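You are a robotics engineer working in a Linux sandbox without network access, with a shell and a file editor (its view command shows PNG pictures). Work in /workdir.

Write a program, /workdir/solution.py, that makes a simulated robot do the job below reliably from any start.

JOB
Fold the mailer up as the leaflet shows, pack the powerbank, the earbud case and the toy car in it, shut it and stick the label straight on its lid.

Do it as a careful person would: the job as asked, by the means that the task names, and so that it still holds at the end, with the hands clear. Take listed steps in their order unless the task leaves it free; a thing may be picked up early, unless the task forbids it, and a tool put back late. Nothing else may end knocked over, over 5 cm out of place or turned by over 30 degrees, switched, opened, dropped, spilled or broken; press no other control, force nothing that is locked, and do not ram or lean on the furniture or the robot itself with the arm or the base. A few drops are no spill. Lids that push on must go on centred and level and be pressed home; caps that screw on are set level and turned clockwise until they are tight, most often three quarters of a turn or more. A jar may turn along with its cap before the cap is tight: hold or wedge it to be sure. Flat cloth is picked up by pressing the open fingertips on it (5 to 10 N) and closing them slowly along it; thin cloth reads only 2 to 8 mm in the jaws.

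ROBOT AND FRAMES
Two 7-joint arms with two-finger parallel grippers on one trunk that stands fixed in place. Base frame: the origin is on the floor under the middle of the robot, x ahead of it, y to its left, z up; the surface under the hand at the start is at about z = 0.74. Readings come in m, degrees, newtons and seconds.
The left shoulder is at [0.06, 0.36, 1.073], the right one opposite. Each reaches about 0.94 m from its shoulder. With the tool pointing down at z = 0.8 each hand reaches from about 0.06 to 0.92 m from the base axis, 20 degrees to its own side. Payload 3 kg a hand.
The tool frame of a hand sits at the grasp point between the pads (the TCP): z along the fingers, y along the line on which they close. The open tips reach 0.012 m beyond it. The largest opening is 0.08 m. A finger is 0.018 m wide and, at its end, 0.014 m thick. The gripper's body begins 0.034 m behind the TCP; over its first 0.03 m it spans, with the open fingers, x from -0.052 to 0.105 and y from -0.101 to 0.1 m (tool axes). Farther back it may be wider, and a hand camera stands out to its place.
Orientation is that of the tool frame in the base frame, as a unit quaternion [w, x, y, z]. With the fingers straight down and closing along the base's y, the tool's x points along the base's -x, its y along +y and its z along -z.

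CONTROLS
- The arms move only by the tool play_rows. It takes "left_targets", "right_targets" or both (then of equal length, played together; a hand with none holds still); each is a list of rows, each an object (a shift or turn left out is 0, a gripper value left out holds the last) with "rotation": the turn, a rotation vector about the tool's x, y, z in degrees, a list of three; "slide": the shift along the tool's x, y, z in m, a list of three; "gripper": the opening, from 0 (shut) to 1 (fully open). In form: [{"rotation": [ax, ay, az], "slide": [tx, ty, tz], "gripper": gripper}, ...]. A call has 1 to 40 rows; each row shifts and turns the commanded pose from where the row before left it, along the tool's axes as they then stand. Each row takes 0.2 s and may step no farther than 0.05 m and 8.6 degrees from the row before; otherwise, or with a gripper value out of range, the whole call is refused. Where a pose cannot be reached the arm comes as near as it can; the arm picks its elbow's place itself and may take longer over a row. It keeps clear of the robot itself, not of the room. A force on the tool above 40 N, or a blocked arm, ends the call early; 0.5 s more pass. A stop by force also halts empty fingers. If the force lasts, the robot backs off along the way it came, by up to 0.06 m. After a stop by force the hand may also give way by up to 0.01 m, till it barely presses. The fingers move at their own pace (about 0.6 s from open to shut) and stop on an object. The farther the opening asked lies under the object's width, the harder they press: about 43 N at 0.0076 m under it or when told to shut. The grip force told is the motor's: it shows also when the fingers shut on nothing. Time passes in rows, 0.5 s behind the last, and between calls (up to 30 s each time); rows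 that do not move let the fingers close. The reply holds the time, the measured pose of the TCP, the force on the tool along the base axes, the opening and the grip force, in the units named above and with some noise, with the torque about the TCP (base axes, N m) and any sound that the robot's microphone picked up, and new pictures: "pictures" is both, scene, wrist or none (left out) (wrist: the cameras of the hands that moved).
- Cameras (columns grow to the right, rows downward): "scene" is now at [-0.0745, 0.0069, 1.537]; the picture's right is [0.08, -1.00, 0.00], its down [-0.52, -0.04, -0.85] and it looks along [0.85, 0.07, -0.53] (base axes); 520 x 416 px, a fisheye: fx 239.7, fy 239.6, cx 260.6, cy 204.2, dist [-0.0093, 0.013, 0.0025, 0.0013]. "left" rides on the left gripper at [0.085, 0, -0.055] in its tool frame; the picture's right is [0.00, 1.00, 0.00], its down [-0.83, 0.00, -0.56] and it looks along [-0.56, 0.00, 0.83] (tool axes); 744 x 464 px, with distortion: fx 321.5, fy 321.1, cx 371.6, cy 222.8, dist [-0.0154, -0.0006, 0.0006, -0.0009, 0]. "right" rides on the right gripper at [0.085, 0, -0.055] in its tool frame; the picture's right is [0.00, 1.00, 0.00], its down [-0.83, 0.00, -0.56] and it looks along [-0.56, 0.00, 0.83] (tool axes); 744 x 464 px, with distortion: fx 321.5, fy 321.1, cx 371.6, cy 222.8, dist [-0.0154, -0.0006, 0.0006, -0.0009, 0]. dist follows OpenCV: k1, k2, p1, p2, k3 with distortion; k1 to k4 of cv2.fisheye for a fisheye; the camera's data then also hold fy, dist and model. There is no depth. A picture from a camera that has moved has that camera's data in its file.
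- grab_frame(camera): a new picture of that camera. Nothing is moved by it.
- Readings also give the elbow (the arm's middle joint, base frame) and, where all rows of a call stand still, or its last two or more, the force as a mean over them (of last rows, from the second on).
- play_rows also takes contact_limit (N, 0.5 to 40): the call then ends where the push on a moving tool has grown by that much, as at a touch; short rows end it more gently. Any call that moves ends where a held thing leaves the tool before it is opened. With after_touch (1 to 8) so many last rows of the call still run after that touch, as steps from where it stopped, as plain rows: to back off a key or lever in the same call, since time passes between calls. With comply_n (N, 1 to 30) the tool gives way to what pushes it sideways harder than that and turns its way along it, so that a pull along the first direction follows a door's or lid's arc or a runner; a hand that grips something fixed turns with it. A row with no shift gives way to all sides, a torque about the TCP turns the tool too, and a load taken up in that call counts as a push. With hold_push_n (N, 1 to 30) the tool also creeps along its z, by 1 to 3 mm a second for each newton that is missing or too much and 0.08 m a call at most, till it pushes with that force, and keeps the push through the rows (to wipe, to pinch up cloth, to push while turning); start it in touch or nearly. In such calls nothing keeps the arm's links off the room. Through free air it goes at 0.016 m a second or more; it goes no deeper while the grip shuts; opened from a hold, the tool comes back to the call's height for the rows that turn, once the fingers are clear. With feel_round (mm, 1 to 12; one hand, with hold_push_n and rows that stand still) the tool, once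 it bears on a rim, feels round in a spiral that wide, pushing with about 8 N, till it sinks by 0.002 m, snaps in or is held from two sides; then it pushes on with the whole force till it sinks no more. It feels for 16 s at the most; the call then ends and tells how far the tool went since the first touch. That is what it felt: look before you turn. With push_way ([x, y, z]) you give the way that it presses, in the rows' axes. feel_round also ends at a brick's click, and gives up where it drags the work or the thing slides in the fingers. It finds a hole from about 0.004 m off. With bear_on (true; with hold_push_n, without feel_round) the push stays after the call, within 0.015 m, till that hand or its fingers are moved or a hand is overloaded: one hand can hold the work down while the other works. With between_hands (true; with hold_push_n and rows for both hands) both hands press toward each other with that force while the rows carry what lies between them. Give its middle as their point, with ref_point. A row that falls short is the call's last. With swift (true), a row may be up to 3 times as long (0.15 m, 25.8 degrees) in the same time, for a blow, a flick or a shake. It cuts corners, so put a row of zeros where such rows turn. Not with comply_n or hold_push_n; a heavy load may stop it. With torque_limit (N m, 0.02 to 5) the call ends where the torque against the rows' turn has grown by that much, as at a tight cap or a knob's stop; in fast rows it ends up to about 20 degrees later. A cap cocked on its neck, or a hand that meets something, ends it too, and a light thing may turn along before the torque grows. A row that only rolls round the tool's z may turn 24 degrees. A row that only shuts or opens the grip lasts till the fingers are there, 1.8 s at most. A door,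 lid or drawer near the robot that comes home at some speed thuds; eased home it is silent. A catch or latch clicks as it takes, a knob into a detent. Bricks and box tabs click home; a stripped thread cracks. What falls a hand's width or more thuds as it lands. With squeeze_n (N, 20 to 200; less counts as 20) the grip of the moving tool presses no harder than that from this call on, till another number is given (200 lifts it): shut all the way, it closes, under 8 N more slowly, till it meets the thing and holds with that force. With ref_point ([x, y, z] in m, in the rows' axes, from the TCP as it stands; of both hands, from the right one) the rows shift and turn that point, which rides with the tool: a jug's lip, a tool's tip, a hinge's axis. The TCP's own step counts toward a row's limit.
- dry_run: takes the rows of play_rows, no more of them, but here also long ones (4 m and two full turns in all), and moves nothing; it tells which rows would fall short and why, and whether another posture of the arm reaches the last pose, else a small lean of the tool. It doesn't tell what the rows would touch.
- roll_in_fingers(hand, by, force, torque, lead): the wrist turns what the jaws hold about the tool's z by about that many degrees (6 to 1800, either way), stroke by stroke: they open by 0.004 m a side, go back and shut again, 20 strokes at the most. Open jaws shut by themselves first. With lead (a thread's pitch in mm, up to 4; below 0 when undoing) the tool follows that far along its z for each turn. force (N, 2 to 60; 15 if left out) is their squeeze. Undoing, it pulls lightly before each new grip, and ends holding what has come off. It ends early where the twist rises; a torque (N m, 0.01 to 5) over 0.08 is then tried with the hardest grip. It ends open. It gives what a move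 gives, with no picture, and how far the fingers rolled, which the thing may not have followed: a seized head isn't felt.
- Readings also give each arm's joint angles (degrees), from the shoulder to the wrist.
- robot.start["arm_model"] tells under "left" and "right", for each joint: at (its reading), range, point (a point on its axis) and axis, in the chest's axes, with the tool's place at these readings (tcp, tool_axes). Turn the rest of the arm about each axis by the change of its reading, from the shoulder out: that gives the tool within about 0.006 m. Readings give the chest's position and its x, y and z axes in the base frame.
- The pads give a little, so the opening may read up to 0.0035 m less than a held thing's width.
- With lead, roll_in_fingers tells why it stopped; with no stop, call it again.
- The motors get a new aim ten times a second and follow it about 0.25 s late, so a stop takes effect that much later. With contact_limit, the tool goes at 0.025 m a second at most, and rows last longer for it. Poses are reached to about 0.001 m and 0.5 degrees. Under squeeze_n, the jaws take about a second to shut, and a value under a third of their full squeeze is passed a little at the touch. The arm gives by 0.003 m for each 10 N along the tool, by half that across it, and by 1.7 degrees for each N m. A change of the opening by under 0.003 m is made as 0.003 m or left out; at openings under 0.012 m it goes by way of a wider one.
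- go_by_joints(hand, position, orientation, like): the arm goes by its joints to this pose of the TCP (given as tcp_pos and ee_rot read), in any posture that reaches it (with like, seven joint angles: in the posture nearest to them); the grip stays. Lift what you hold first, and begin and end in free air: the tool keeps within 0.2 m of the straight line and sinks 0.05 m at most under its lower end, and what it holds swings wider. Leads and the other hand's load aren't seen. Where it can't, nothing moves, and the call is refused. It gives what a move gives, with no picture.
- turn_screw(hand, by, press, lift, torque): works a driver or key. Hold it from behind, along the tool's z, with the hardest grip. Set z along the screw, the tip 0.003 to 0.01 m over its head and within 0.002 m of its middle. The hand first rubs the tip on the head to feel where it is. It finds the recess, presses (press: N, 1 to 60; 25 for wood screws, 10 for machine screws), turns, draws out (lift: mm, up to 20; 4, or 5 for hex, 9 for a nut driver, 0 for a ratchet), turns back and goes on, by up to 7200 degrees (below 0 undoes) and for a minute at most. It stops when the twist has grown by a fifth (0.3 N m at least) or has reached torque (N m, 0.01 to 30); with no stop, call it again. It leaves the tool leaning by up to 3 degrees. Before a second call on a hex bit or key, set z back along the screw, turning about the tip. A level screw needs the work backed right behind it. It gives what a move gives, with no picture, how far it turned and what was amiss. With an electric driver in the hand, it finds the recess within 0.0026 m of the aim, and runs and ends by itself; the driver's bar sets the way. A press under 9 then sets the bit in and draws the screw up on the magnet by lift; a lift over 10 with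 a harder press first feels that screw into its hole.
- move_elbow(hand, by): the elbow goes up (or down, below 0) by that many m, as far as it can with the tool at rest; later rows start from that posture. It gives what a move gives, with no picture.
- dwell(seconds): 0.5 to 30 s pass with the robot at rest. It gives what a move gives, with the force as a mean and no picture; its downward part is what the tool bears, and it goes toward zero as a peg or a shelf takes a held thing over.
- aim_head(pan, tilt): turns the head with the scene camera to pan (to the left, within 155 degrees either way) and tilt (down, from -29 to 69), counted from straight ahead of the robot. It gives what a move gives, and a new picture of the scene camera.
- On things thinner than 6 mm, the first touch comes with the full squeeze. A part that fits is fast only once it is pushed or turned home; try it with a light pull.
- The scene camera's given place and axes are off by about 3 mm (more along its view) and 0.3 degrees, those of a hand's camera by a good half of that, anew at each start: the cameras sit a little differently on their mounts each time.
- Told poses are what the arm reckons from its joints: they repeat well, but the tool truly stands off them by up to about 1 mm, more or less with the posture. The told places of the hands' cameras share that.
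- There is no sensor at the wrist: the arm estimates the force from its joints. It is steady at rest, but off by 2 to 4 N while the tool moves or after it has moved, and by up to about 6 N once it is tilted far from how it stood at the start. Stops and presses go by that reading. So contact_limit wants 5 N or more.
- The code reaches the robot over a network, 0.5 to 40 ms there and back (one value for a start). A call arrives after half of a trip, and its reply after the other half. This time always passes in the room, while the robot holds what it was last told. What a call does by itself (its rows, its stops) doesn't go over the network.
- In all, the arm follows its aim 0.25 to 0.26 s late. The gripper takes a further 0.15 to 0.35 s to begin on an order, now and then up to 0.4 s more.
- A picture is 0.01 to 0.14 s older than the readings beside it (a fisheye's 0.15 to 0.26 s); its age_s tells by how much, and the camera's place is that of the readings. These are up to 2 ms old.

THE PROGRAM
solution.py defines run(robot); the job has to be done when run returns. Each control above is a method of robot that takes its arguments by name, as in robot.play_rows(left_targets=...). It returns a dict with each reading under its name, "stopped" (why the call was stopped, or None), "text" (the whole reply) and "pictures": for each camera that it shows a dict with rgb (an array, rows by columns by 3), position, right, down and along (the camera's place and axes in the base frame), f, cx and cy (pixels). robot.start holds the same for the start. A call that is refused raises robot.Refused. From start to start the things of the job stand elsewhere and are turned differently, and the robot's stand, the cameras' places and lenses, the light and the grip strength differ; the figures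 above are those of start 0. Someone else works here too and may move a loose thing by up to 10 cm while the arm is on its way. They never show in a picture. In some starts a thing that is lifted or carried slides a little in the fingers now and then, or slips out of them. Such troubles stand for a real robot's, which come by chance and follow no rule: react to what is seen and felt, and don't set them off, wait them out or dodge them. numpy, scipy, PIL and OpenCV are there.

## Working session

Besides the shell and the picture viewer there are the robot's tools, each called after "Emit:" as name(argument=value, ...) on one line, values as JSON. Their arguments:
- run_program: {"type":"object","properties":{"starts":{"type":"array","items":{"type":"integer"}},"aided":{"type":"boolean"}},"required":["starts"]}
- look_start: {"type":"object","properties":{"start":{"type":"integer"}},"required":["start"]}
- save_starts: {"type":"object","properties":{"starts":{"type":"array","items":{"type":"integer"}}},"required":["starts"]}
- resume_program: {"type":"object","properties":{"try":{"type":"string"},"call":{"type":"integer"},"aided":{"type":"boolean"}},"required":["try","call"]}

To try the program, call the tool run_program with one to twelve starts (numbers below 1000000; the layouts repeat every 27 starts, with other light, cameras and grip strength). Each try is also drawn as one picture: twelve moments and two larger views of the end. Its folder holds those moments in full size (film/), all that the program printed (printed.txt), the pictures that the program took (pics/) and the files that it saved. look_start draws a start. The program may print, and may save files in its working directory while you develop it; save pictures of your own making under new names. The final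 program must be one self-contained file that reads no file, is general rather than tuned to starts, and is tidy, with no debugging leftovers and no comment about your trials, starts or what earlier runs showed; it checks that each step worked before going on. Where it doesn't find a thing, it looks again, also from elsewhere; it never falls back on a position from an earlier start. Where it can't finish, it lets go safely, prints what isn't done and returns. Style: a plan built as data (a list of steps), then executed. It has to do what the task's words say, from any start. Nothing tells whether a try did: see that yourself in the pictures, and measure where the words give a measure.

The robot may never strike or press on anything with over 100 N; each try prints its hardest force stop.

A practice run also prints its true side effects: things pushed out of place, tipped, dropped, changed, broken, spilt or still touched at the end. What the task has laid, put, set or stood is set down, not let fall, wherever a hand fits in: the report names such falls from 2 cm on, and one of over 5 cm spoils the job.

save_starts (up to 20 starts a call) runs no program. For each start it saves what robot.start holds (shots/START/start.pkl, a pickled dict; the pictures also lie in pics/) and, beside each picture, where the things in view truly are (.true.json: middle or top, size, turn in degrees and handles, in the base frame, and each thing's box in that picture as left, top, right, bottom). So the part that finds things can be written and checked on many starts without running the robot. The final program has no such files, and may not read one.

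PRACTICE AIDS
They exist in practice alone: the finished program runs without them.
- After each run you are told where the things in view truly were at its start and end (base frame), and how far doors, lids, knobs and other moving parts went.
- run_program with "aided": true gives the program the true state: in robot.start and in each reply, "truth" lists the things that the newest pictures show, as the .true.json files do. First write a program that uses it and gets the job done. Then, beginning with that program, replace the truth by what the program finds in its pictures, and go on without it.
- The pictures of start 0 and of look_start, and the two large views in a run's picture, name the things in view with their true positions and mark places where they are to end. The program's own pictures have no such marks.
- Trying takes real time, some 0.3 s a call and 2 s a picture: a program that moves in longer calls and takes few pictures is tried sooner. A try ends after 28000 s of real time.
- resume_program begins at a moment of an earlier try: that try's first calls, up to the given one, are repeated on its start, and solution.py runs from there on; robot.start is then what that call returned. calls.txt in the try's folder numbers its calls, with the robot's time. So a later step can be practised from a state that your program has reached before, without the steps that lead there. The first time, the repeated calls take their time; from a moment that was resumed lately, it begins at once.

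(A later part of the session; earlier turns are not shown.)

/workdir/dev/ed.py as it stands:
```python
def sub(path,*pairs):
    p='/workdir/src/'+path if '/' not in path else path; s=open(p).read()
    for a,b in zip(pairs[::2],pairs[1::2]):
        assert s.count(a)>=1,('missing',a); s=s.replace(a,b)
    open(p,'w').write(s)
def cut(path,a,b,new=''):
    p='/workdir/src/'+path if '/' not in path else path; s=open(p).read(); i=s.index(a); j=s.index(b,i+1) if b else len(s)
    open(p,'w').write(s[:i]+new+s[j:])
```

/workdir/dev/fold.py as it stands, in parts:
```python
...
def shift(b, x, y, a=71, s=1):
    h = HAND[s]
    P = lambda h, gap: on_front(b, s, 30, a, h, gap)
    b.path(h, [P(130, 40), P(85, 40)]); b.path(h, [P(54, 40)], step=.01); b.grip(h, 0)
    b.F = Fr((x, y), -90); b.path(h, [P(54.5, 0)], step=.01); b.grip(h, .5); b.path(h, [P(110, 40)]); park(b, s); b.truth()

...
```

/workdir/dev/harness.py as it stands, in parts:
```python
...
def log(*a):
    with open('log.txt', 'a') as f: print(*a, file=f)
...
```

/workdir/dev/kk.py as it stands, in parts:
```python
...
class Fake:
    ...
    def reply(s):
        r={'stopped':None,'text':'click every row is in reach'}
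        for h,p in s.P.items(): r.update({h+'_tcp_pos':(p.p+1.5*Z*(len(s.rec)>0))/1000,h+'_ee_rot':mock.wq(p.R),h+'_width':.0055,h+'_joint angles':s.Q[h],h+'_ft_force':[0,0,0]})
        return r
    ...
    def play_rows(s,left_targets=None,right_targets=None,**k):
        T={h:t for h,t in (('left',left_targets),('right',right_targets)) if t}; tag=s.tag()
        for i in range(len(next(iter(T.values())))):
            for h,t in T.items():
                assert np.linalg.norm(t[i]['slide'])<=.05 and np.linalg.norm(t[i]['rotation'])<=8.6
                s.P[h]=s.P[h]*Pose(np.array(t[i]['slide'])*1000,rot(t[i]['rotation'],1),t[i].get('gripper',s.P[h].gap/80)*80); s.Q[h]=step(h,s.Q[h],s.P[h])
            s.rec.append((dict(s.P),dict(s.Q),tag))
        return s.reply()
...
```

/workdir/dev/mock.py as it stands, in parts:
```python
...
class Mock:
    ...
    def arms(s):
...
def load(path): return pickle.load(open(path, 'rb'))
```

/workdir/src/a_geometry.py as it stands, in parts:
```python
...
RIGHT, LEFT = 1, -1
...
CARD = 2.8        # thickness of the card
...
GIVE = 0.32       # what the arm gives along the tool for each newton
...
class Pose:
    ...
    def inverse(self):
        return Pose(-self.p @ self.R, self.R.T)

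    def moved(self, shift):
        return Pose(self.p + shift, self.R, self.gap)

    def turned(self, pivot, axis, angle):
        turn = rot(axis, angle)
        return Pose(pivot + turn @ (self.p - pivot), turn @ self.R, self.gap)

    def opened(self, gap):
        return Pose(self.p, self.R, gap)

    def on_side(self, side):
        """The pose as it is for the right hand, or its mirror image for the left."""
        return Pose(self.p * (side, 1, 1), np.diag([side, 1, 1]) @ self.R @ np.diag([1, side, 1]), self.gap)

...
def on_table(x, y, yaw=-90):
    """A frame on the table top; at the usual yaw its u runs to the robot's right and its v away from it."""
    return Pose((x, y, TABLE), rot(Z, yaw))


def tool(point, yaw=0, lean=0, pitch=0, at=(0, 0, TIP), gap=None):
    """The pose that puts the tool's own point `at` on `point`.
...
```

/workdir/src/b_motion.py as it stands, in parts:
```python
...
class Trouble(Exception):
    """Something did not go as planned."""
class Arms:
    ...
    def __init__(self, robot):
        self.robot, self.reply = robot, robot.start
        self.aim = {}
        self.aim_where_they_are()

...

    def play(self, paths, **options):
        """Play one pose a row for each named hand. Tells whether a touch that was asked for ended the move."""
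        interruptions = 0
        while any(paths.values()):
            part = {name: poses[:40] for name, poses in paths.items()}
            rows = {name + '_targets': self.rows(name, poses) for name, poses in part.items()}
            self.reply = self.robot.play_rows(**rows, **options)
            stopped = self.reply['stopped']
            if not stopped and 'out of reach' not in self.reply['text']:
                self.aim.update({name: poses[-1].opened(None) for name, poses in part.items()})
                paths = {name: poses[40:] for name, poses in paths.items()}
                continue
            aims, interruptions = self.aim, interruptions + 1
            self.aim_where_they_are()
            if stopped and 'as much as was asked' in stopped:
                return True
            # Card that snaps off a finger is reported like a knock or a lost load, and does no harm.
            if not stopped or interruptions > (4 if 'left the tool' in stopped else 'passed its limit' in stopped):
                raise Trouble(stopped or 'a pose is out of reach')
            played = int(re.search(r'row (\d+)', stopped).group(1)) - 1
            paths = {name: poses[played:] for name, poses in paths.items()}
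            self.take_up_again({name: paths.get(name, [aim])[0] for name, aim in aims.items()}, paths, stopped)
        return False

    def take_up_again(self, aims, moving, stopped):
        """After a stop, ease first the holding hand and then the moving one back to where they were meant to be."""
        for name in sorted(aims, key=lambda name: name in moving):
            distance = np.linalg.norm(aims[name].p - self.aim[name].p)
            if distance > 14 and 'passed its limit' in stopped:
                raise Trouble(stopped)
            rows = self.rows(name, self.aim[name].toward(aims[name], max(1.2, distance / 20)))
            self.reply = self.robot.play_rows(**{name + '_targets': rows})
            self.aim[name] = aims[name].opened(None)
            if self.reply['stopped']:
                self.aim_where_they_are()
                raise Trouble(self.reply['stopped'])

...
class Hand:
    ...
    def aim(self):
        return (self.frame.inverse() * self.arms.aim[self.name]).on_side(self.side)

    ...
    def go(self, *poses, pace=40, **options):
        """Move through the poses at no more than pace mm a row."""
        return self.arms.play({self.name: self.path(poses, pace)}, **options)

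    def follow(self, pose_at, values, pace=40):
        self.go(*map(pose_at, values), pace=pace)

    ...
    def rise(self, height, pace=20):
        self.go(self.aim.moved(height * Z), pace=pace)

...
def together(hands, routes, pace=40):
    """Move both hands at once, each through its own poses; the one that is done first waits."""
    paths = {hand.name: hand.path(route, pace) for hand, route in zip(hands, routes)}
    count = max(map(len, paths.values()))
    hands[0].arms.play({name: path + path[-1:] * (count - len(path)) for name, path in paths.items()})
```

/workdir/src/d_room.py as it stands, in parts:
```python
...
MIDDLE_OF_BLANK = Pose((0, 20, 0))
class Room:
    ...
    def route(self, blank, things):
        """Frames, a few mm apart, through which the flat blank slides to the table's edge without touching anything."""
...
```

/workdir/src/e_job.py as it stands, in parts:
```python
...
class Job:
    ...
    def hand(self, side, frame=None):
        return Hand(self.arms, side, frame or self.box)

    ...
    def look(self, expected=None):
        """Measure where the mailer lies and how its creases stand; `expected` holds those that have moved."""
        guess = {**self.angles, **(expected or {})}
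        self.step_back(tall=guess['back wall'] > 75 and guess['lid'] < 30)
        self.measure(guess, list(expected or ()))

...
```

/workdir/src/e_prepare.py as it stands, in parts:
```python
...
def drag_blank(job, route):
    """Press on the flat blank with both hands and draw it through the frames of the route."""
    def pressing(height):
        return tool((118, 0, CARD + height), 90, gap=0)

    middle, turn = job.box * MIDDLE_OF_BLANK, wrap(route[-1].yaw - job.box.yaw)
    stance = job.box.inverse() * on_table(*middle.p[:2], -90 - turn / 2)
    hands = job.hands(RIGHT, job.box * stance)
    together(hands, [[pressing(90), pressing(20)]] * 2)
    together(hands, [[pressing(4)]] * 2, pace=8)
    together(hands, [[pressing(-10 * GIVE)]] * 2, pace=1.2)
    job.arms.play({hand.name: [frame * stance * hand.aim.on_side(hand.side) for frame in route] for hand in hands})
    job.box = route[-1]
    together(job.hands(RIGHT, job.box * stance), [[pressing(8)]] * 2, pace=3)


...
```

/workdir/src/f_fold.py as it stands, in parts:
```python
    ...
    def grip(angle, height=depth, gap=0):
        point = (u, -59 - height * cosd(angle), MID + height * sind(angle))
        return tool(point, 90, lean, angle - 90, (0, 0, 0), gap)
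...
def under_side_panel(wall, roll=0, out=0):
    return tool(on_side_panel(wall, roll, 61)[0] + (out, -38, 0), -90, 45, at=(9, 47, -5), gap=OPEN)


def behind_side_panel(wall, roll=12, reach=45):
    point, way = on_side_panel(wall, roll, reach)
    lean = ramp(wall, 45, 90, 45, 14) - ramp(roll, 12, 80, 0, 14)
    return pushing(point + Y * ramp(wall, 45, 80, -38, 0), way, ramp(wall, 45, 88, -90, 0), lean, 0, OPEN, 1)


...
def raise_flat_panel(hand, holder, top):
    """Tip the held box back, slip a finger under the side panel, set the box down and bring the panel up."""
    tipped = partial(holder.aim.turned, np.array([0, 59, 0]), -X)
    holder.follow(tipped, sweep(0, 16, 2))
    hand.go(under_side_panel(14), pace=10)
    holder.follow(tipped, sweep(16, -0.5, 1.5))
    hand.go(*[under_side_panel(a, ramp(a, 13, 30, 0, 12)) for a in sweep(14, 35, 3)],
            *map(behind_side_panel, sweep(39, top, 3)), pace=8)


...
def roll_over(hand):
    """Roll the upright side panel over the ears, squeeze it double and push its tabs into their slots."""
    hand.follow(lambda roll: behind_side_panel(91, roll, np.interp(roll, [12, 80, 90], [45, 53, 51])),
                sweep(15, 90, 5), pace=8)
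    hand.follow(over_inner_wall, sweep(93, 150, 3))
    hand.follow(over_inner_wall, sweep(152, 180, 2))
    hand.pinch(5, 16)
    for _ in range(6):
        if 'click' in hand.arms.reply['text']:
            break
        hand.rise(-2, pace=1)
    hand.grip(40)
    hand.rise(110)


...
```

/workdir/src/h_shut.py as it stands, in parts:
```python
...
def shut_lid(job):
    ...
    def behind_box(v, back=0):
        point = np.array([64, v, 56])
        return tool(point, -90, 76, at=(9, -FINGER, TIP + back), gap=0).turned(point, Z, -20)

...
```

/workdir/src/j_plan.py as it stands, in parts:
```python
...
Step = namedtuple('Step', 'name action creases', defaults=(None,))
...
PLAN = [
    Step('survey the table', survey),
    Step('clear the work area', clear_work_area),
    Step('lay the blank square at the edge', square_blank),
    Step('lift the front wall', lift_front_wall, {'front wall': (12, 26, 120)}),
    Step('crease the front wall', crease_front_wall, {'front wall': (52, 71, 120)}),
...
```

```bash
cd /workdir && cat > dev/t.py <<'E'
from ed import *
sub('h_shut.py',"TIP + back), gap=0).turned(point, Z, -20)","TIP + back), gap=0).turned(point, Z, 20)")
sub('f_fold.py',"hand.go(under_side_panel(14), pace=10)","hand.go(under_side_panel(14, out=3), pace=10)",
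'''    hand.follow(lambda roll: behind_side_panel(91''','''    clicks = hand.arms.clicks
    hand.follow(lambda roll: behind_side_panel(91''',
'''    for _ in range(6):
        if 'click' in hand.arms.reply['text']:
            break
        hand.rise(-2, pace=1)
    hand.grip(40)
    hand.rise(110)
''','''    if hand.arms.clicks < clicks + 2:
        hand.rise(-5, pace=1)
    hand.grip(40)
    hand.go(tool((100, 0, 80)), pace=20)
    for force in (14, 24):
        if hand.arms.clicks < clicks + 2:
            hand.grip(0)
            hand.go(tool((100, 0, 66.5 - force * GIVE)), pace=1.2)
            hand.go(tool((100, 0, 80)), pace=6)
    hand.rise(60)
    if hand.arms.clicks < clicks + 2:
        raise Trouble('the tabs have not clicked into their slots')
''')
sub('b_motion.py',"        self.aim = {}\n","        self.aim, self.clicks = {}, 0\n",
"self.reply = self.robot.play_rows(**rows, **options)","self.send(**rows, **options)",
"self.reply = self.robot.play_rows(**{name + '_targets': rows})","self.send(**{name + '_targets': rows})",
'''    def play(self, paths''','''    def send(self, **call):
        self.reply = self.robot.play_rows(**call)
        self.clicks += self.reply['text'].count('click')

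    def play(self, paths''')
E
python3 dev/t.py; ./tr 053_start26 54-62 j
```

```text
# 053_start26
55 L[567.6 245.7 34.8] f[1 0 -1] w0 J[14 28 -1 132 1 21 -50] R[678.4 37.8 35.3] f[-3 -2 1] w0 J[32 56 0 76 -1 47 -85]
56 L[567.3 245.8 18.6] f[2 1 0] w0 J[13 31 -0 131 1 19 -50] R[678.2 37.3 19.6] f[0 -1 2] w0 J[32 58 0 76 -1 46 -85]
57 L[567.7 245.6 15.5] f[-2 2 10] w0 J[13 31 -0 131 1 18 -50] R[678.1 37.3 14.7] f[-2 -1 4] w0 J[32 58 0 75 -1 46 -85]
58 L[431.1 226.1 15.4] f[1 2 9] w0 J[20 21 -0 154 1 5 -43] R[540.5 16.9 14.7] f[4 -1 5] w0 J[38 40 0 111 -1 28 -79]
59 L[460.5 238.6 15.6] f[-0 -1 -1] w10 J[14 23 2 150 -5 8 -62] R[494.4 3.8 14.9] f[-1 -1 1] w0 J[45 36 -4 121 6 23 -62]
60 L[460.5 238.5 15.7] f[-0 -1 -1] w0 J[14 23 2 150 -5 8 -62] R[489.3 2.9 14.9] f[2 -2 7] w0 J[45 35 -4 122 6 23 -60]
61 L[466.5 237.6 15.4] f[-6 3 11] w0 J[13 23 2 148 -6 8 -64] R[488.5 2.5 14.9] f[-1 -2 8] w0 J[45 35 -4 122 6 23 -59]
62 L[489.1 237.3 16.0] f[-0 -0 -0] w0 J[10 25 4 145 -10 11 -72] R[467.8 1.6 15.0] f[-2 -2 1] w0 J[49 34 -6 126 9 21 -50]
```

View /workdir/runs/053_start26/film.png

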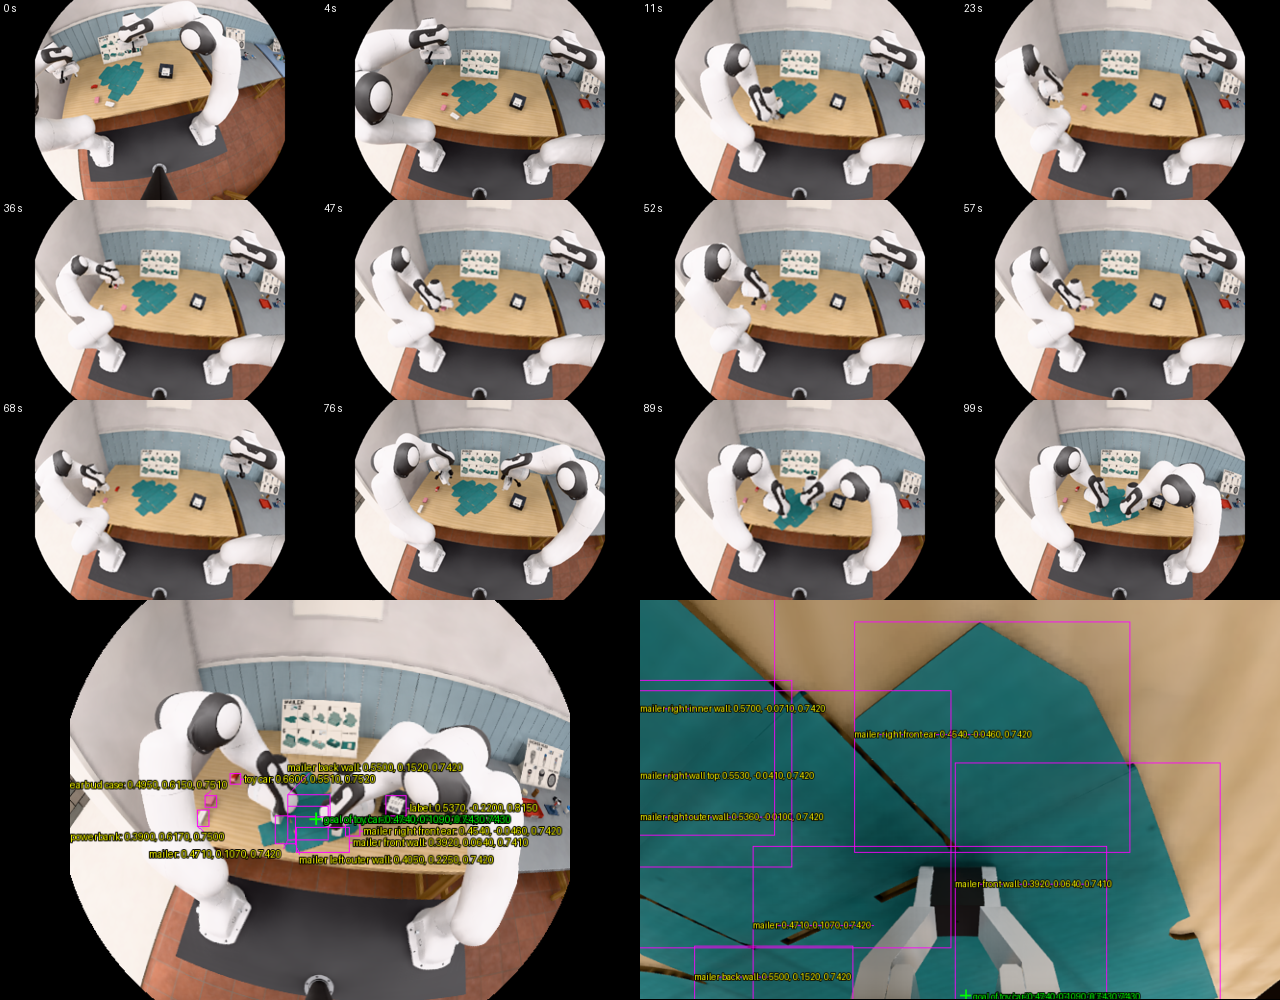

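```bash
cd /workdir && cat > dev/x.py <<'E'

def exp(job):
    r=job.arms.robot
    def pressing(h): return tool((118, 0, CARD + h), 90, gap=0)
    def stroke(turn, shift, step, force):
        m=(job.box*MIDDLE_OF_BLANK).p
        F=lambda t: on_table(m[0]+shift[0]*t, m[1]+shift[1]*t, -90-turn/2+turn*t)
        hands=job.hands(RIGHT,F(0))
        together(hands,[[pressing(60),pressing(20)]]*2); together(hands,[[pressing(4)]]*2,pace=8); together(hands,[[pressing(-force*GIVE)]]*2,pace=1.2)
        n=int(np.hypot(np.hypot(*shift),2.1*turn)/step); f0=[job.arms.reply[h+'_ft_force'][2] for h in ('left','right')]
        log('stroke',turn,shift,step,force,n,f0)
        try: job.arms.play({h.name:[F(t)*pressing(-force*GIVE).on_side(h.side).opened(None) for t in np.linspace(0,1,n+1)[1:]] for h in hands})
        except Trouble: pass
        log('   ',[job.arms.reply[h+'_ft_force'] for h in ('left','right')])
        together(hands,[[h.aim.moved(12*Z)] for h in hands],pace=3); job.look()
    stroke(0,(-140,-20),3.5,10)
    for step,force in ((3.5,10),(1.7,10),(3.5,6),(2.5,8)):
        stroke(-56,(0,0),step,force); stroke(56,(0,0),step,force)
    stroke(0,(100,0),3.5,10); stroke(0,(-100,0),6,10)
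PLAN[:]=[Step('exp',exp)]
E
./build from=053_start26:54 extra=dev/x.py
```

```text
(no output)
```

Emit:
resume_program(try="053_start26", call=54, aided=true)

```text
start 26: the program ran to its end; ended at 299 s after 119 calls; force stops 3, the hardest at 40 N; side effects: none; picture: runs/055_start26/film.png
truly, at the start (base frame, m): mailer middle [0.612, 0.125, 0.741], turned -34.0 degrees; powerbank middle [0.374, 0.275, 0.75], turned 65.0 degrees; mailer inside top [0.614, 0.128, 0.743], turned -34.0 degrees; earbud case middle [0.441, 0.397, 0.751], turned 175.0 degrees; toy car middle [0.596, 0.441, 0.752], turned 82.0 degrees; label middle [0.537, -0.22, 0.815], turned -111.0 degrees; mailer right front ear middle [0.668, -0.019, 0.741], turned to -0.0 degrees (shut 90.0, open 0.0); mailer front wall middle [0.562, 0.05, 0.741], turned to 0.0 degrees (shut 90.0, open 0.0); mailer right outer wall middle [0.725, 0.05, 0.741], turned to -0.0 degrees (shut 90.0, open 0.0); mailer right wall top middle [0.754, 0.031, 0.741], turned to 0.0 degrees (shut 90.0, open 0.0); mailer right inner wall middle [0.782, 0.012, 0.741], turned to 0.0 degrees (shut 90.0, open 0.0); mailer right back ear middle [0.767, 0.129, 0.741], turned to 0.0 degrees (shut 90.0, open 0.0); mailer left front ear middle [0.458, 0.12, 0.741], turned to -0.0 degrees (shut 90.0, open 0.0); label feeder middle [0.575, -0.234, 0.777], turned -111.0 degrees; mailer back wall middle [0.662, 0.2, 0.741], turned to -0.0 degrees (shut 90.0, open 0.0); mailer left outer wall middle [0.5, 0.199, 0.741], turned to -0.0 degrees (shut 90.0, open 0.0)
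truly, at the end (base frame, m): mailer middle [0.476, 0.088, 0.742], turned -36.0 degrees; powerbank middle [0.39, 0.617, 0.75], turned 0.0 degrees; mailer inside top [0.478, 0.092, 0.743], turned -36.0 degrees; earbud case middle [0.495, 0.615, 0.751], turned 180.0 degrees; toy car middle [0.66, 0.551, 0.752], turned 0.0 degrees; label middle [0.537, -0.22, 0.815], turned -111.0 degrees; label feeder middle [0.575, -0.234, 0.777], turned -111.0 degrees; mailer left lid wing middle [0.488, 0.302, 0.742], turned to 0.1 degrees (shut 90.0, open 0.0); mailer right front ear middle [0.526, -0.058, 0.742], turned to 0.0 degrees (shut 90.0, open 0.0); mailer lid middle [0.581, 0.234, 0.742], turned to 0.0 degrees (shut 90.0, open 0.0); mailer tuck flap middle [0.631, 0.303, 0.742], turned to 0.0 degrees (shut 90.0, open 0.0); mailer left back ear middle [0.426, 0.235, 0.742], turned to 0.1 degrees (shut 90.0, open 0.0); mailer right wall top middle [0.614, -0.011, 0.742], turned to 0.0 degrees (shut 90.0, open 0.0); mailer right inner wall middle [0.641, -0.031, 0.742], turned to -0.0 degrees (shut 90.0, open 0.0); mailer back wall middle [0.529, 0.162, 0.742], turned to -0.0 degrees (shut 90.0, open 0.0); mailer right outer wall middle [0.585, 0.009, 0.742], turned to 0.0 degrees (shut 90.0, open 0.0)
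truly, parts that move: mailer right front ear turns from 90 (shut) to 0 (open) degrees: -0 at the start, -0 to -0 on the way, 0 at the end; mailer front wall turns from 90 (shut) to 0 (open) degrees: 0 at the start, 0 to 0 on the way, 0 at the end; mailer right outer wall turns from 90 (shut) to 0 (open) degrees: -0 at the start, -0 to -0 on the way, 0 at the end; mailer right wall top turns from 90 (shut) to 0 (open) degrees: 0 at the start, 0 to 0 on the way, 0 at the end; mailer right inner wall turns from 90 (shut) to 0 (open) degrees: 0 at the start, 0 to 0 on the way, -0 at the end; mailer right back ear turns from 90 (shut) to 0 (open) degrees: 0 at the start, 0 to 0.1 on the way, 0.1 at the end; mailer left front ear turns from 90 (shut) to 0 (open) degrees: -0 at the start, -0 to 0.1 on the way, 0.1 at the end; mailer back wall turns from 90 (shut) to 0 (open) degrees: -0 at the start, -0 to -0 on the way, -0 at the end
```

```bash
cd /workdir && ./logs 60 120
```

```text
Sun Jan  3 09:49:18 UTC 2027
#### 055_start26
== exp call 54 t75
stroke 0 (-140, -20) 3.5 10 40 [10.2, 6.9]
    [[3.1, 1.9, 7.4], [2.8, -2.1, 6.5]]
    true (481.0 106.0 -34.0)   ?RBE,LBE,LFE,LOW,LWT,LIW
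stroke -56 (0, 0) 3.5 10 33 [10.6, 10.6]
    [[-3.8, 2.8, 9.2], [3.3, -5.8, 10.2]]
    true (478.0 118.0 -82.0)   ?RBE,L,TF,RLW,LLW
stroke 56 (0, 0) 3.5 10 33 [9.7, 8.8]
  ! 77 play_rows ['stopped in row 15 (right hand): the force on the tool passed its limit at 40 N (the readings are from
    [[1.7, 4.1, 8.7], [-4.3, -4.8, 11.4]]
    true (476.0 99.0 -35.0)   ?RBE,LFE,RLW,RWT,RIW,LOW,LIW
stroke -56 (0, 0) 1.7 10 69 [11.3, 6.4]
    [[-4.4, 2.0, 10.8], [-0.1, -5.3, 7.7]]
    true (475.0 111.0 -83.0)   ?RBE,L,TF,RLW,LLW
stroke 56 (0, 0) 1.7 10 69 [9.8, 10.1]
  ! 102 play_rows ['stopped in row 15 (right hand): the force on the tool passed its limit at 40 N (the readings are fro
    [[2.0, 2.5, 8.4], [-3.4, -4.1, 11.7]]
    true (478.0 95.0 -35.0)   ?RBE,LFE,RLW,ROW,RWT,RIW,LIW
stroke -56 (0, 0) 3.5 6 33 [8.5, 5.0]
    [[-2.8, 2.6, 6.0], [3.8, -3.0, 6.3]]
    true (477.0 105.0 -81.0)   ?RBE,L,TF,RLW,LLW
stroke 56 (0, 0) 3.5 6 33 [7.5, 6.9]
    [[0.7, 2.2, 7.1], [-3.4, -4.2, 6.3]]
    true (474.0 86.0 -35.0)   ?RBE,LFE,RLW,RWT,RIW,LWT,LIW
stroke -56 (0, 0) 2.5 8 47 [7.1, 7.3]
    [[-4.5, 3.2, 8.9], [0.4, -5.0, 7.9]]
    true (471.0 100.0 -84.0)   ?RBE,L,TF,RLW,LLW
stroke 56 (0, 0) 2.5 8 47 [7.3, 7.5]
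    [[2.3, 2.9, 7.4], [-3.7, -6.6, 10.6]]
    true (476.0 85.0 -35.0)   ?RBE,LFE,RLW,ROW,RWT,RIW,LIW
stroke 0 (100, 0) 3.5 10 28 [9.4, 10.8]
  ! 156 play_rows ['stopped in row 12 (right hand): the force on the tool passed its limit at 40 N (the readings are fro
    [[-5.4, -1.0, 9.5], [-4.3, -1.3, 10.7]]
    true (566.0 88.0 -36.0)   ?RBE,L,TF,RLW,ROW,RWT,RIW
stroke 0 (-100, 0) 6 10 16 [8.8, 8.2]
    [[4.1, 1.5, 6.2], [2.9, -0.5, 6.0]]
    true (476.0 88.0 -36.0)   ?RBE,LFE,RLW,LOW,LWT,LIW
END
```

```bash
cd /workdir && cat > dev/t.py <<'E'
from ed import *
sub('e_prepare.py','''    together(hands, [[pressing(-10 * GIVE)]] * 2, pace=1.2)
    job.arms.play({hand.name: [frame * stance * hand.aim.on_side(hand.side) for frame in route] for hand in hands})
    job.box = route[-1]
    together(job.hands(RIGHT, job.box * stance), [[pressing(8)]] * 2, pace=3)
''','''    together(hands, [[pressing(-7 * GIVE)]] * 2, pace=1.2)
    with suppress(Trouble):
        job.arms.play({hand.name: [frame * stance * hand.aim.on_side(hand.side) for frame in route] for hand in hands})
    reached = job.arms.aim['right'] * (stance * pressing(0)).inverse()
    job.box = on_table(*reached.p[:2], reached.yaw)
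    together(hands, [[hand.aim.moved(10 * Z)] for hand in hands], pace=3)
''')
E
python3 dev/t.py; cat dev/lib.py; cat > dev/t.py <<'E'
from lib import *
import glob,pickle
fs=[f'runs/053_start4/look{n:02d}.pkl' for n in (4,7,11)]+[f'runs/054_start4/look{n:02d}.pkl' for n in (5,8,9,10)]
ims=[]
for f in fs[1:]:
    d=pickle.load(open(f,'rb')); print(d['step']); c,n,p=d['shots'][1]; ims.append(cv2.imdecode(p['rgb'],1)[...,::-1][:400,40:660])
cv2.imwrite('v/a.png',np.vstack([np.hstack(ims[i:i+2]) for i in (0,2,4)]))
E
python3 dev/t.py
```

```text
import sys,glob,pickle,json,time,os; sys.path.insert(0,'/workdir/dev')
for _f in sorted(glob.glob('/workdir/src/*.py')): exec(compile(open(_f).read(),_f,'exec'))
from vis import loadpic
np.set_printoptions(precision=1,suppress=True,linewidth=200)
LAY=pickle.load(open('/workdir/dev/lay.pkl','rb'))
def pic(path): return Picture(loadpic(path),Pose((0,0,0)))
def err(f,t,per=180,off=90):
    return None if f is None else np.array([*(f.p[:2]-np.array(t[:2])*1000),wrap(f.yaw+off-t[2],per)]).round().astype(int).tolist()
start the back crease
fold the left ears in
pack the toy car
crease the left wing
tuck the wings in
shut the lid
```

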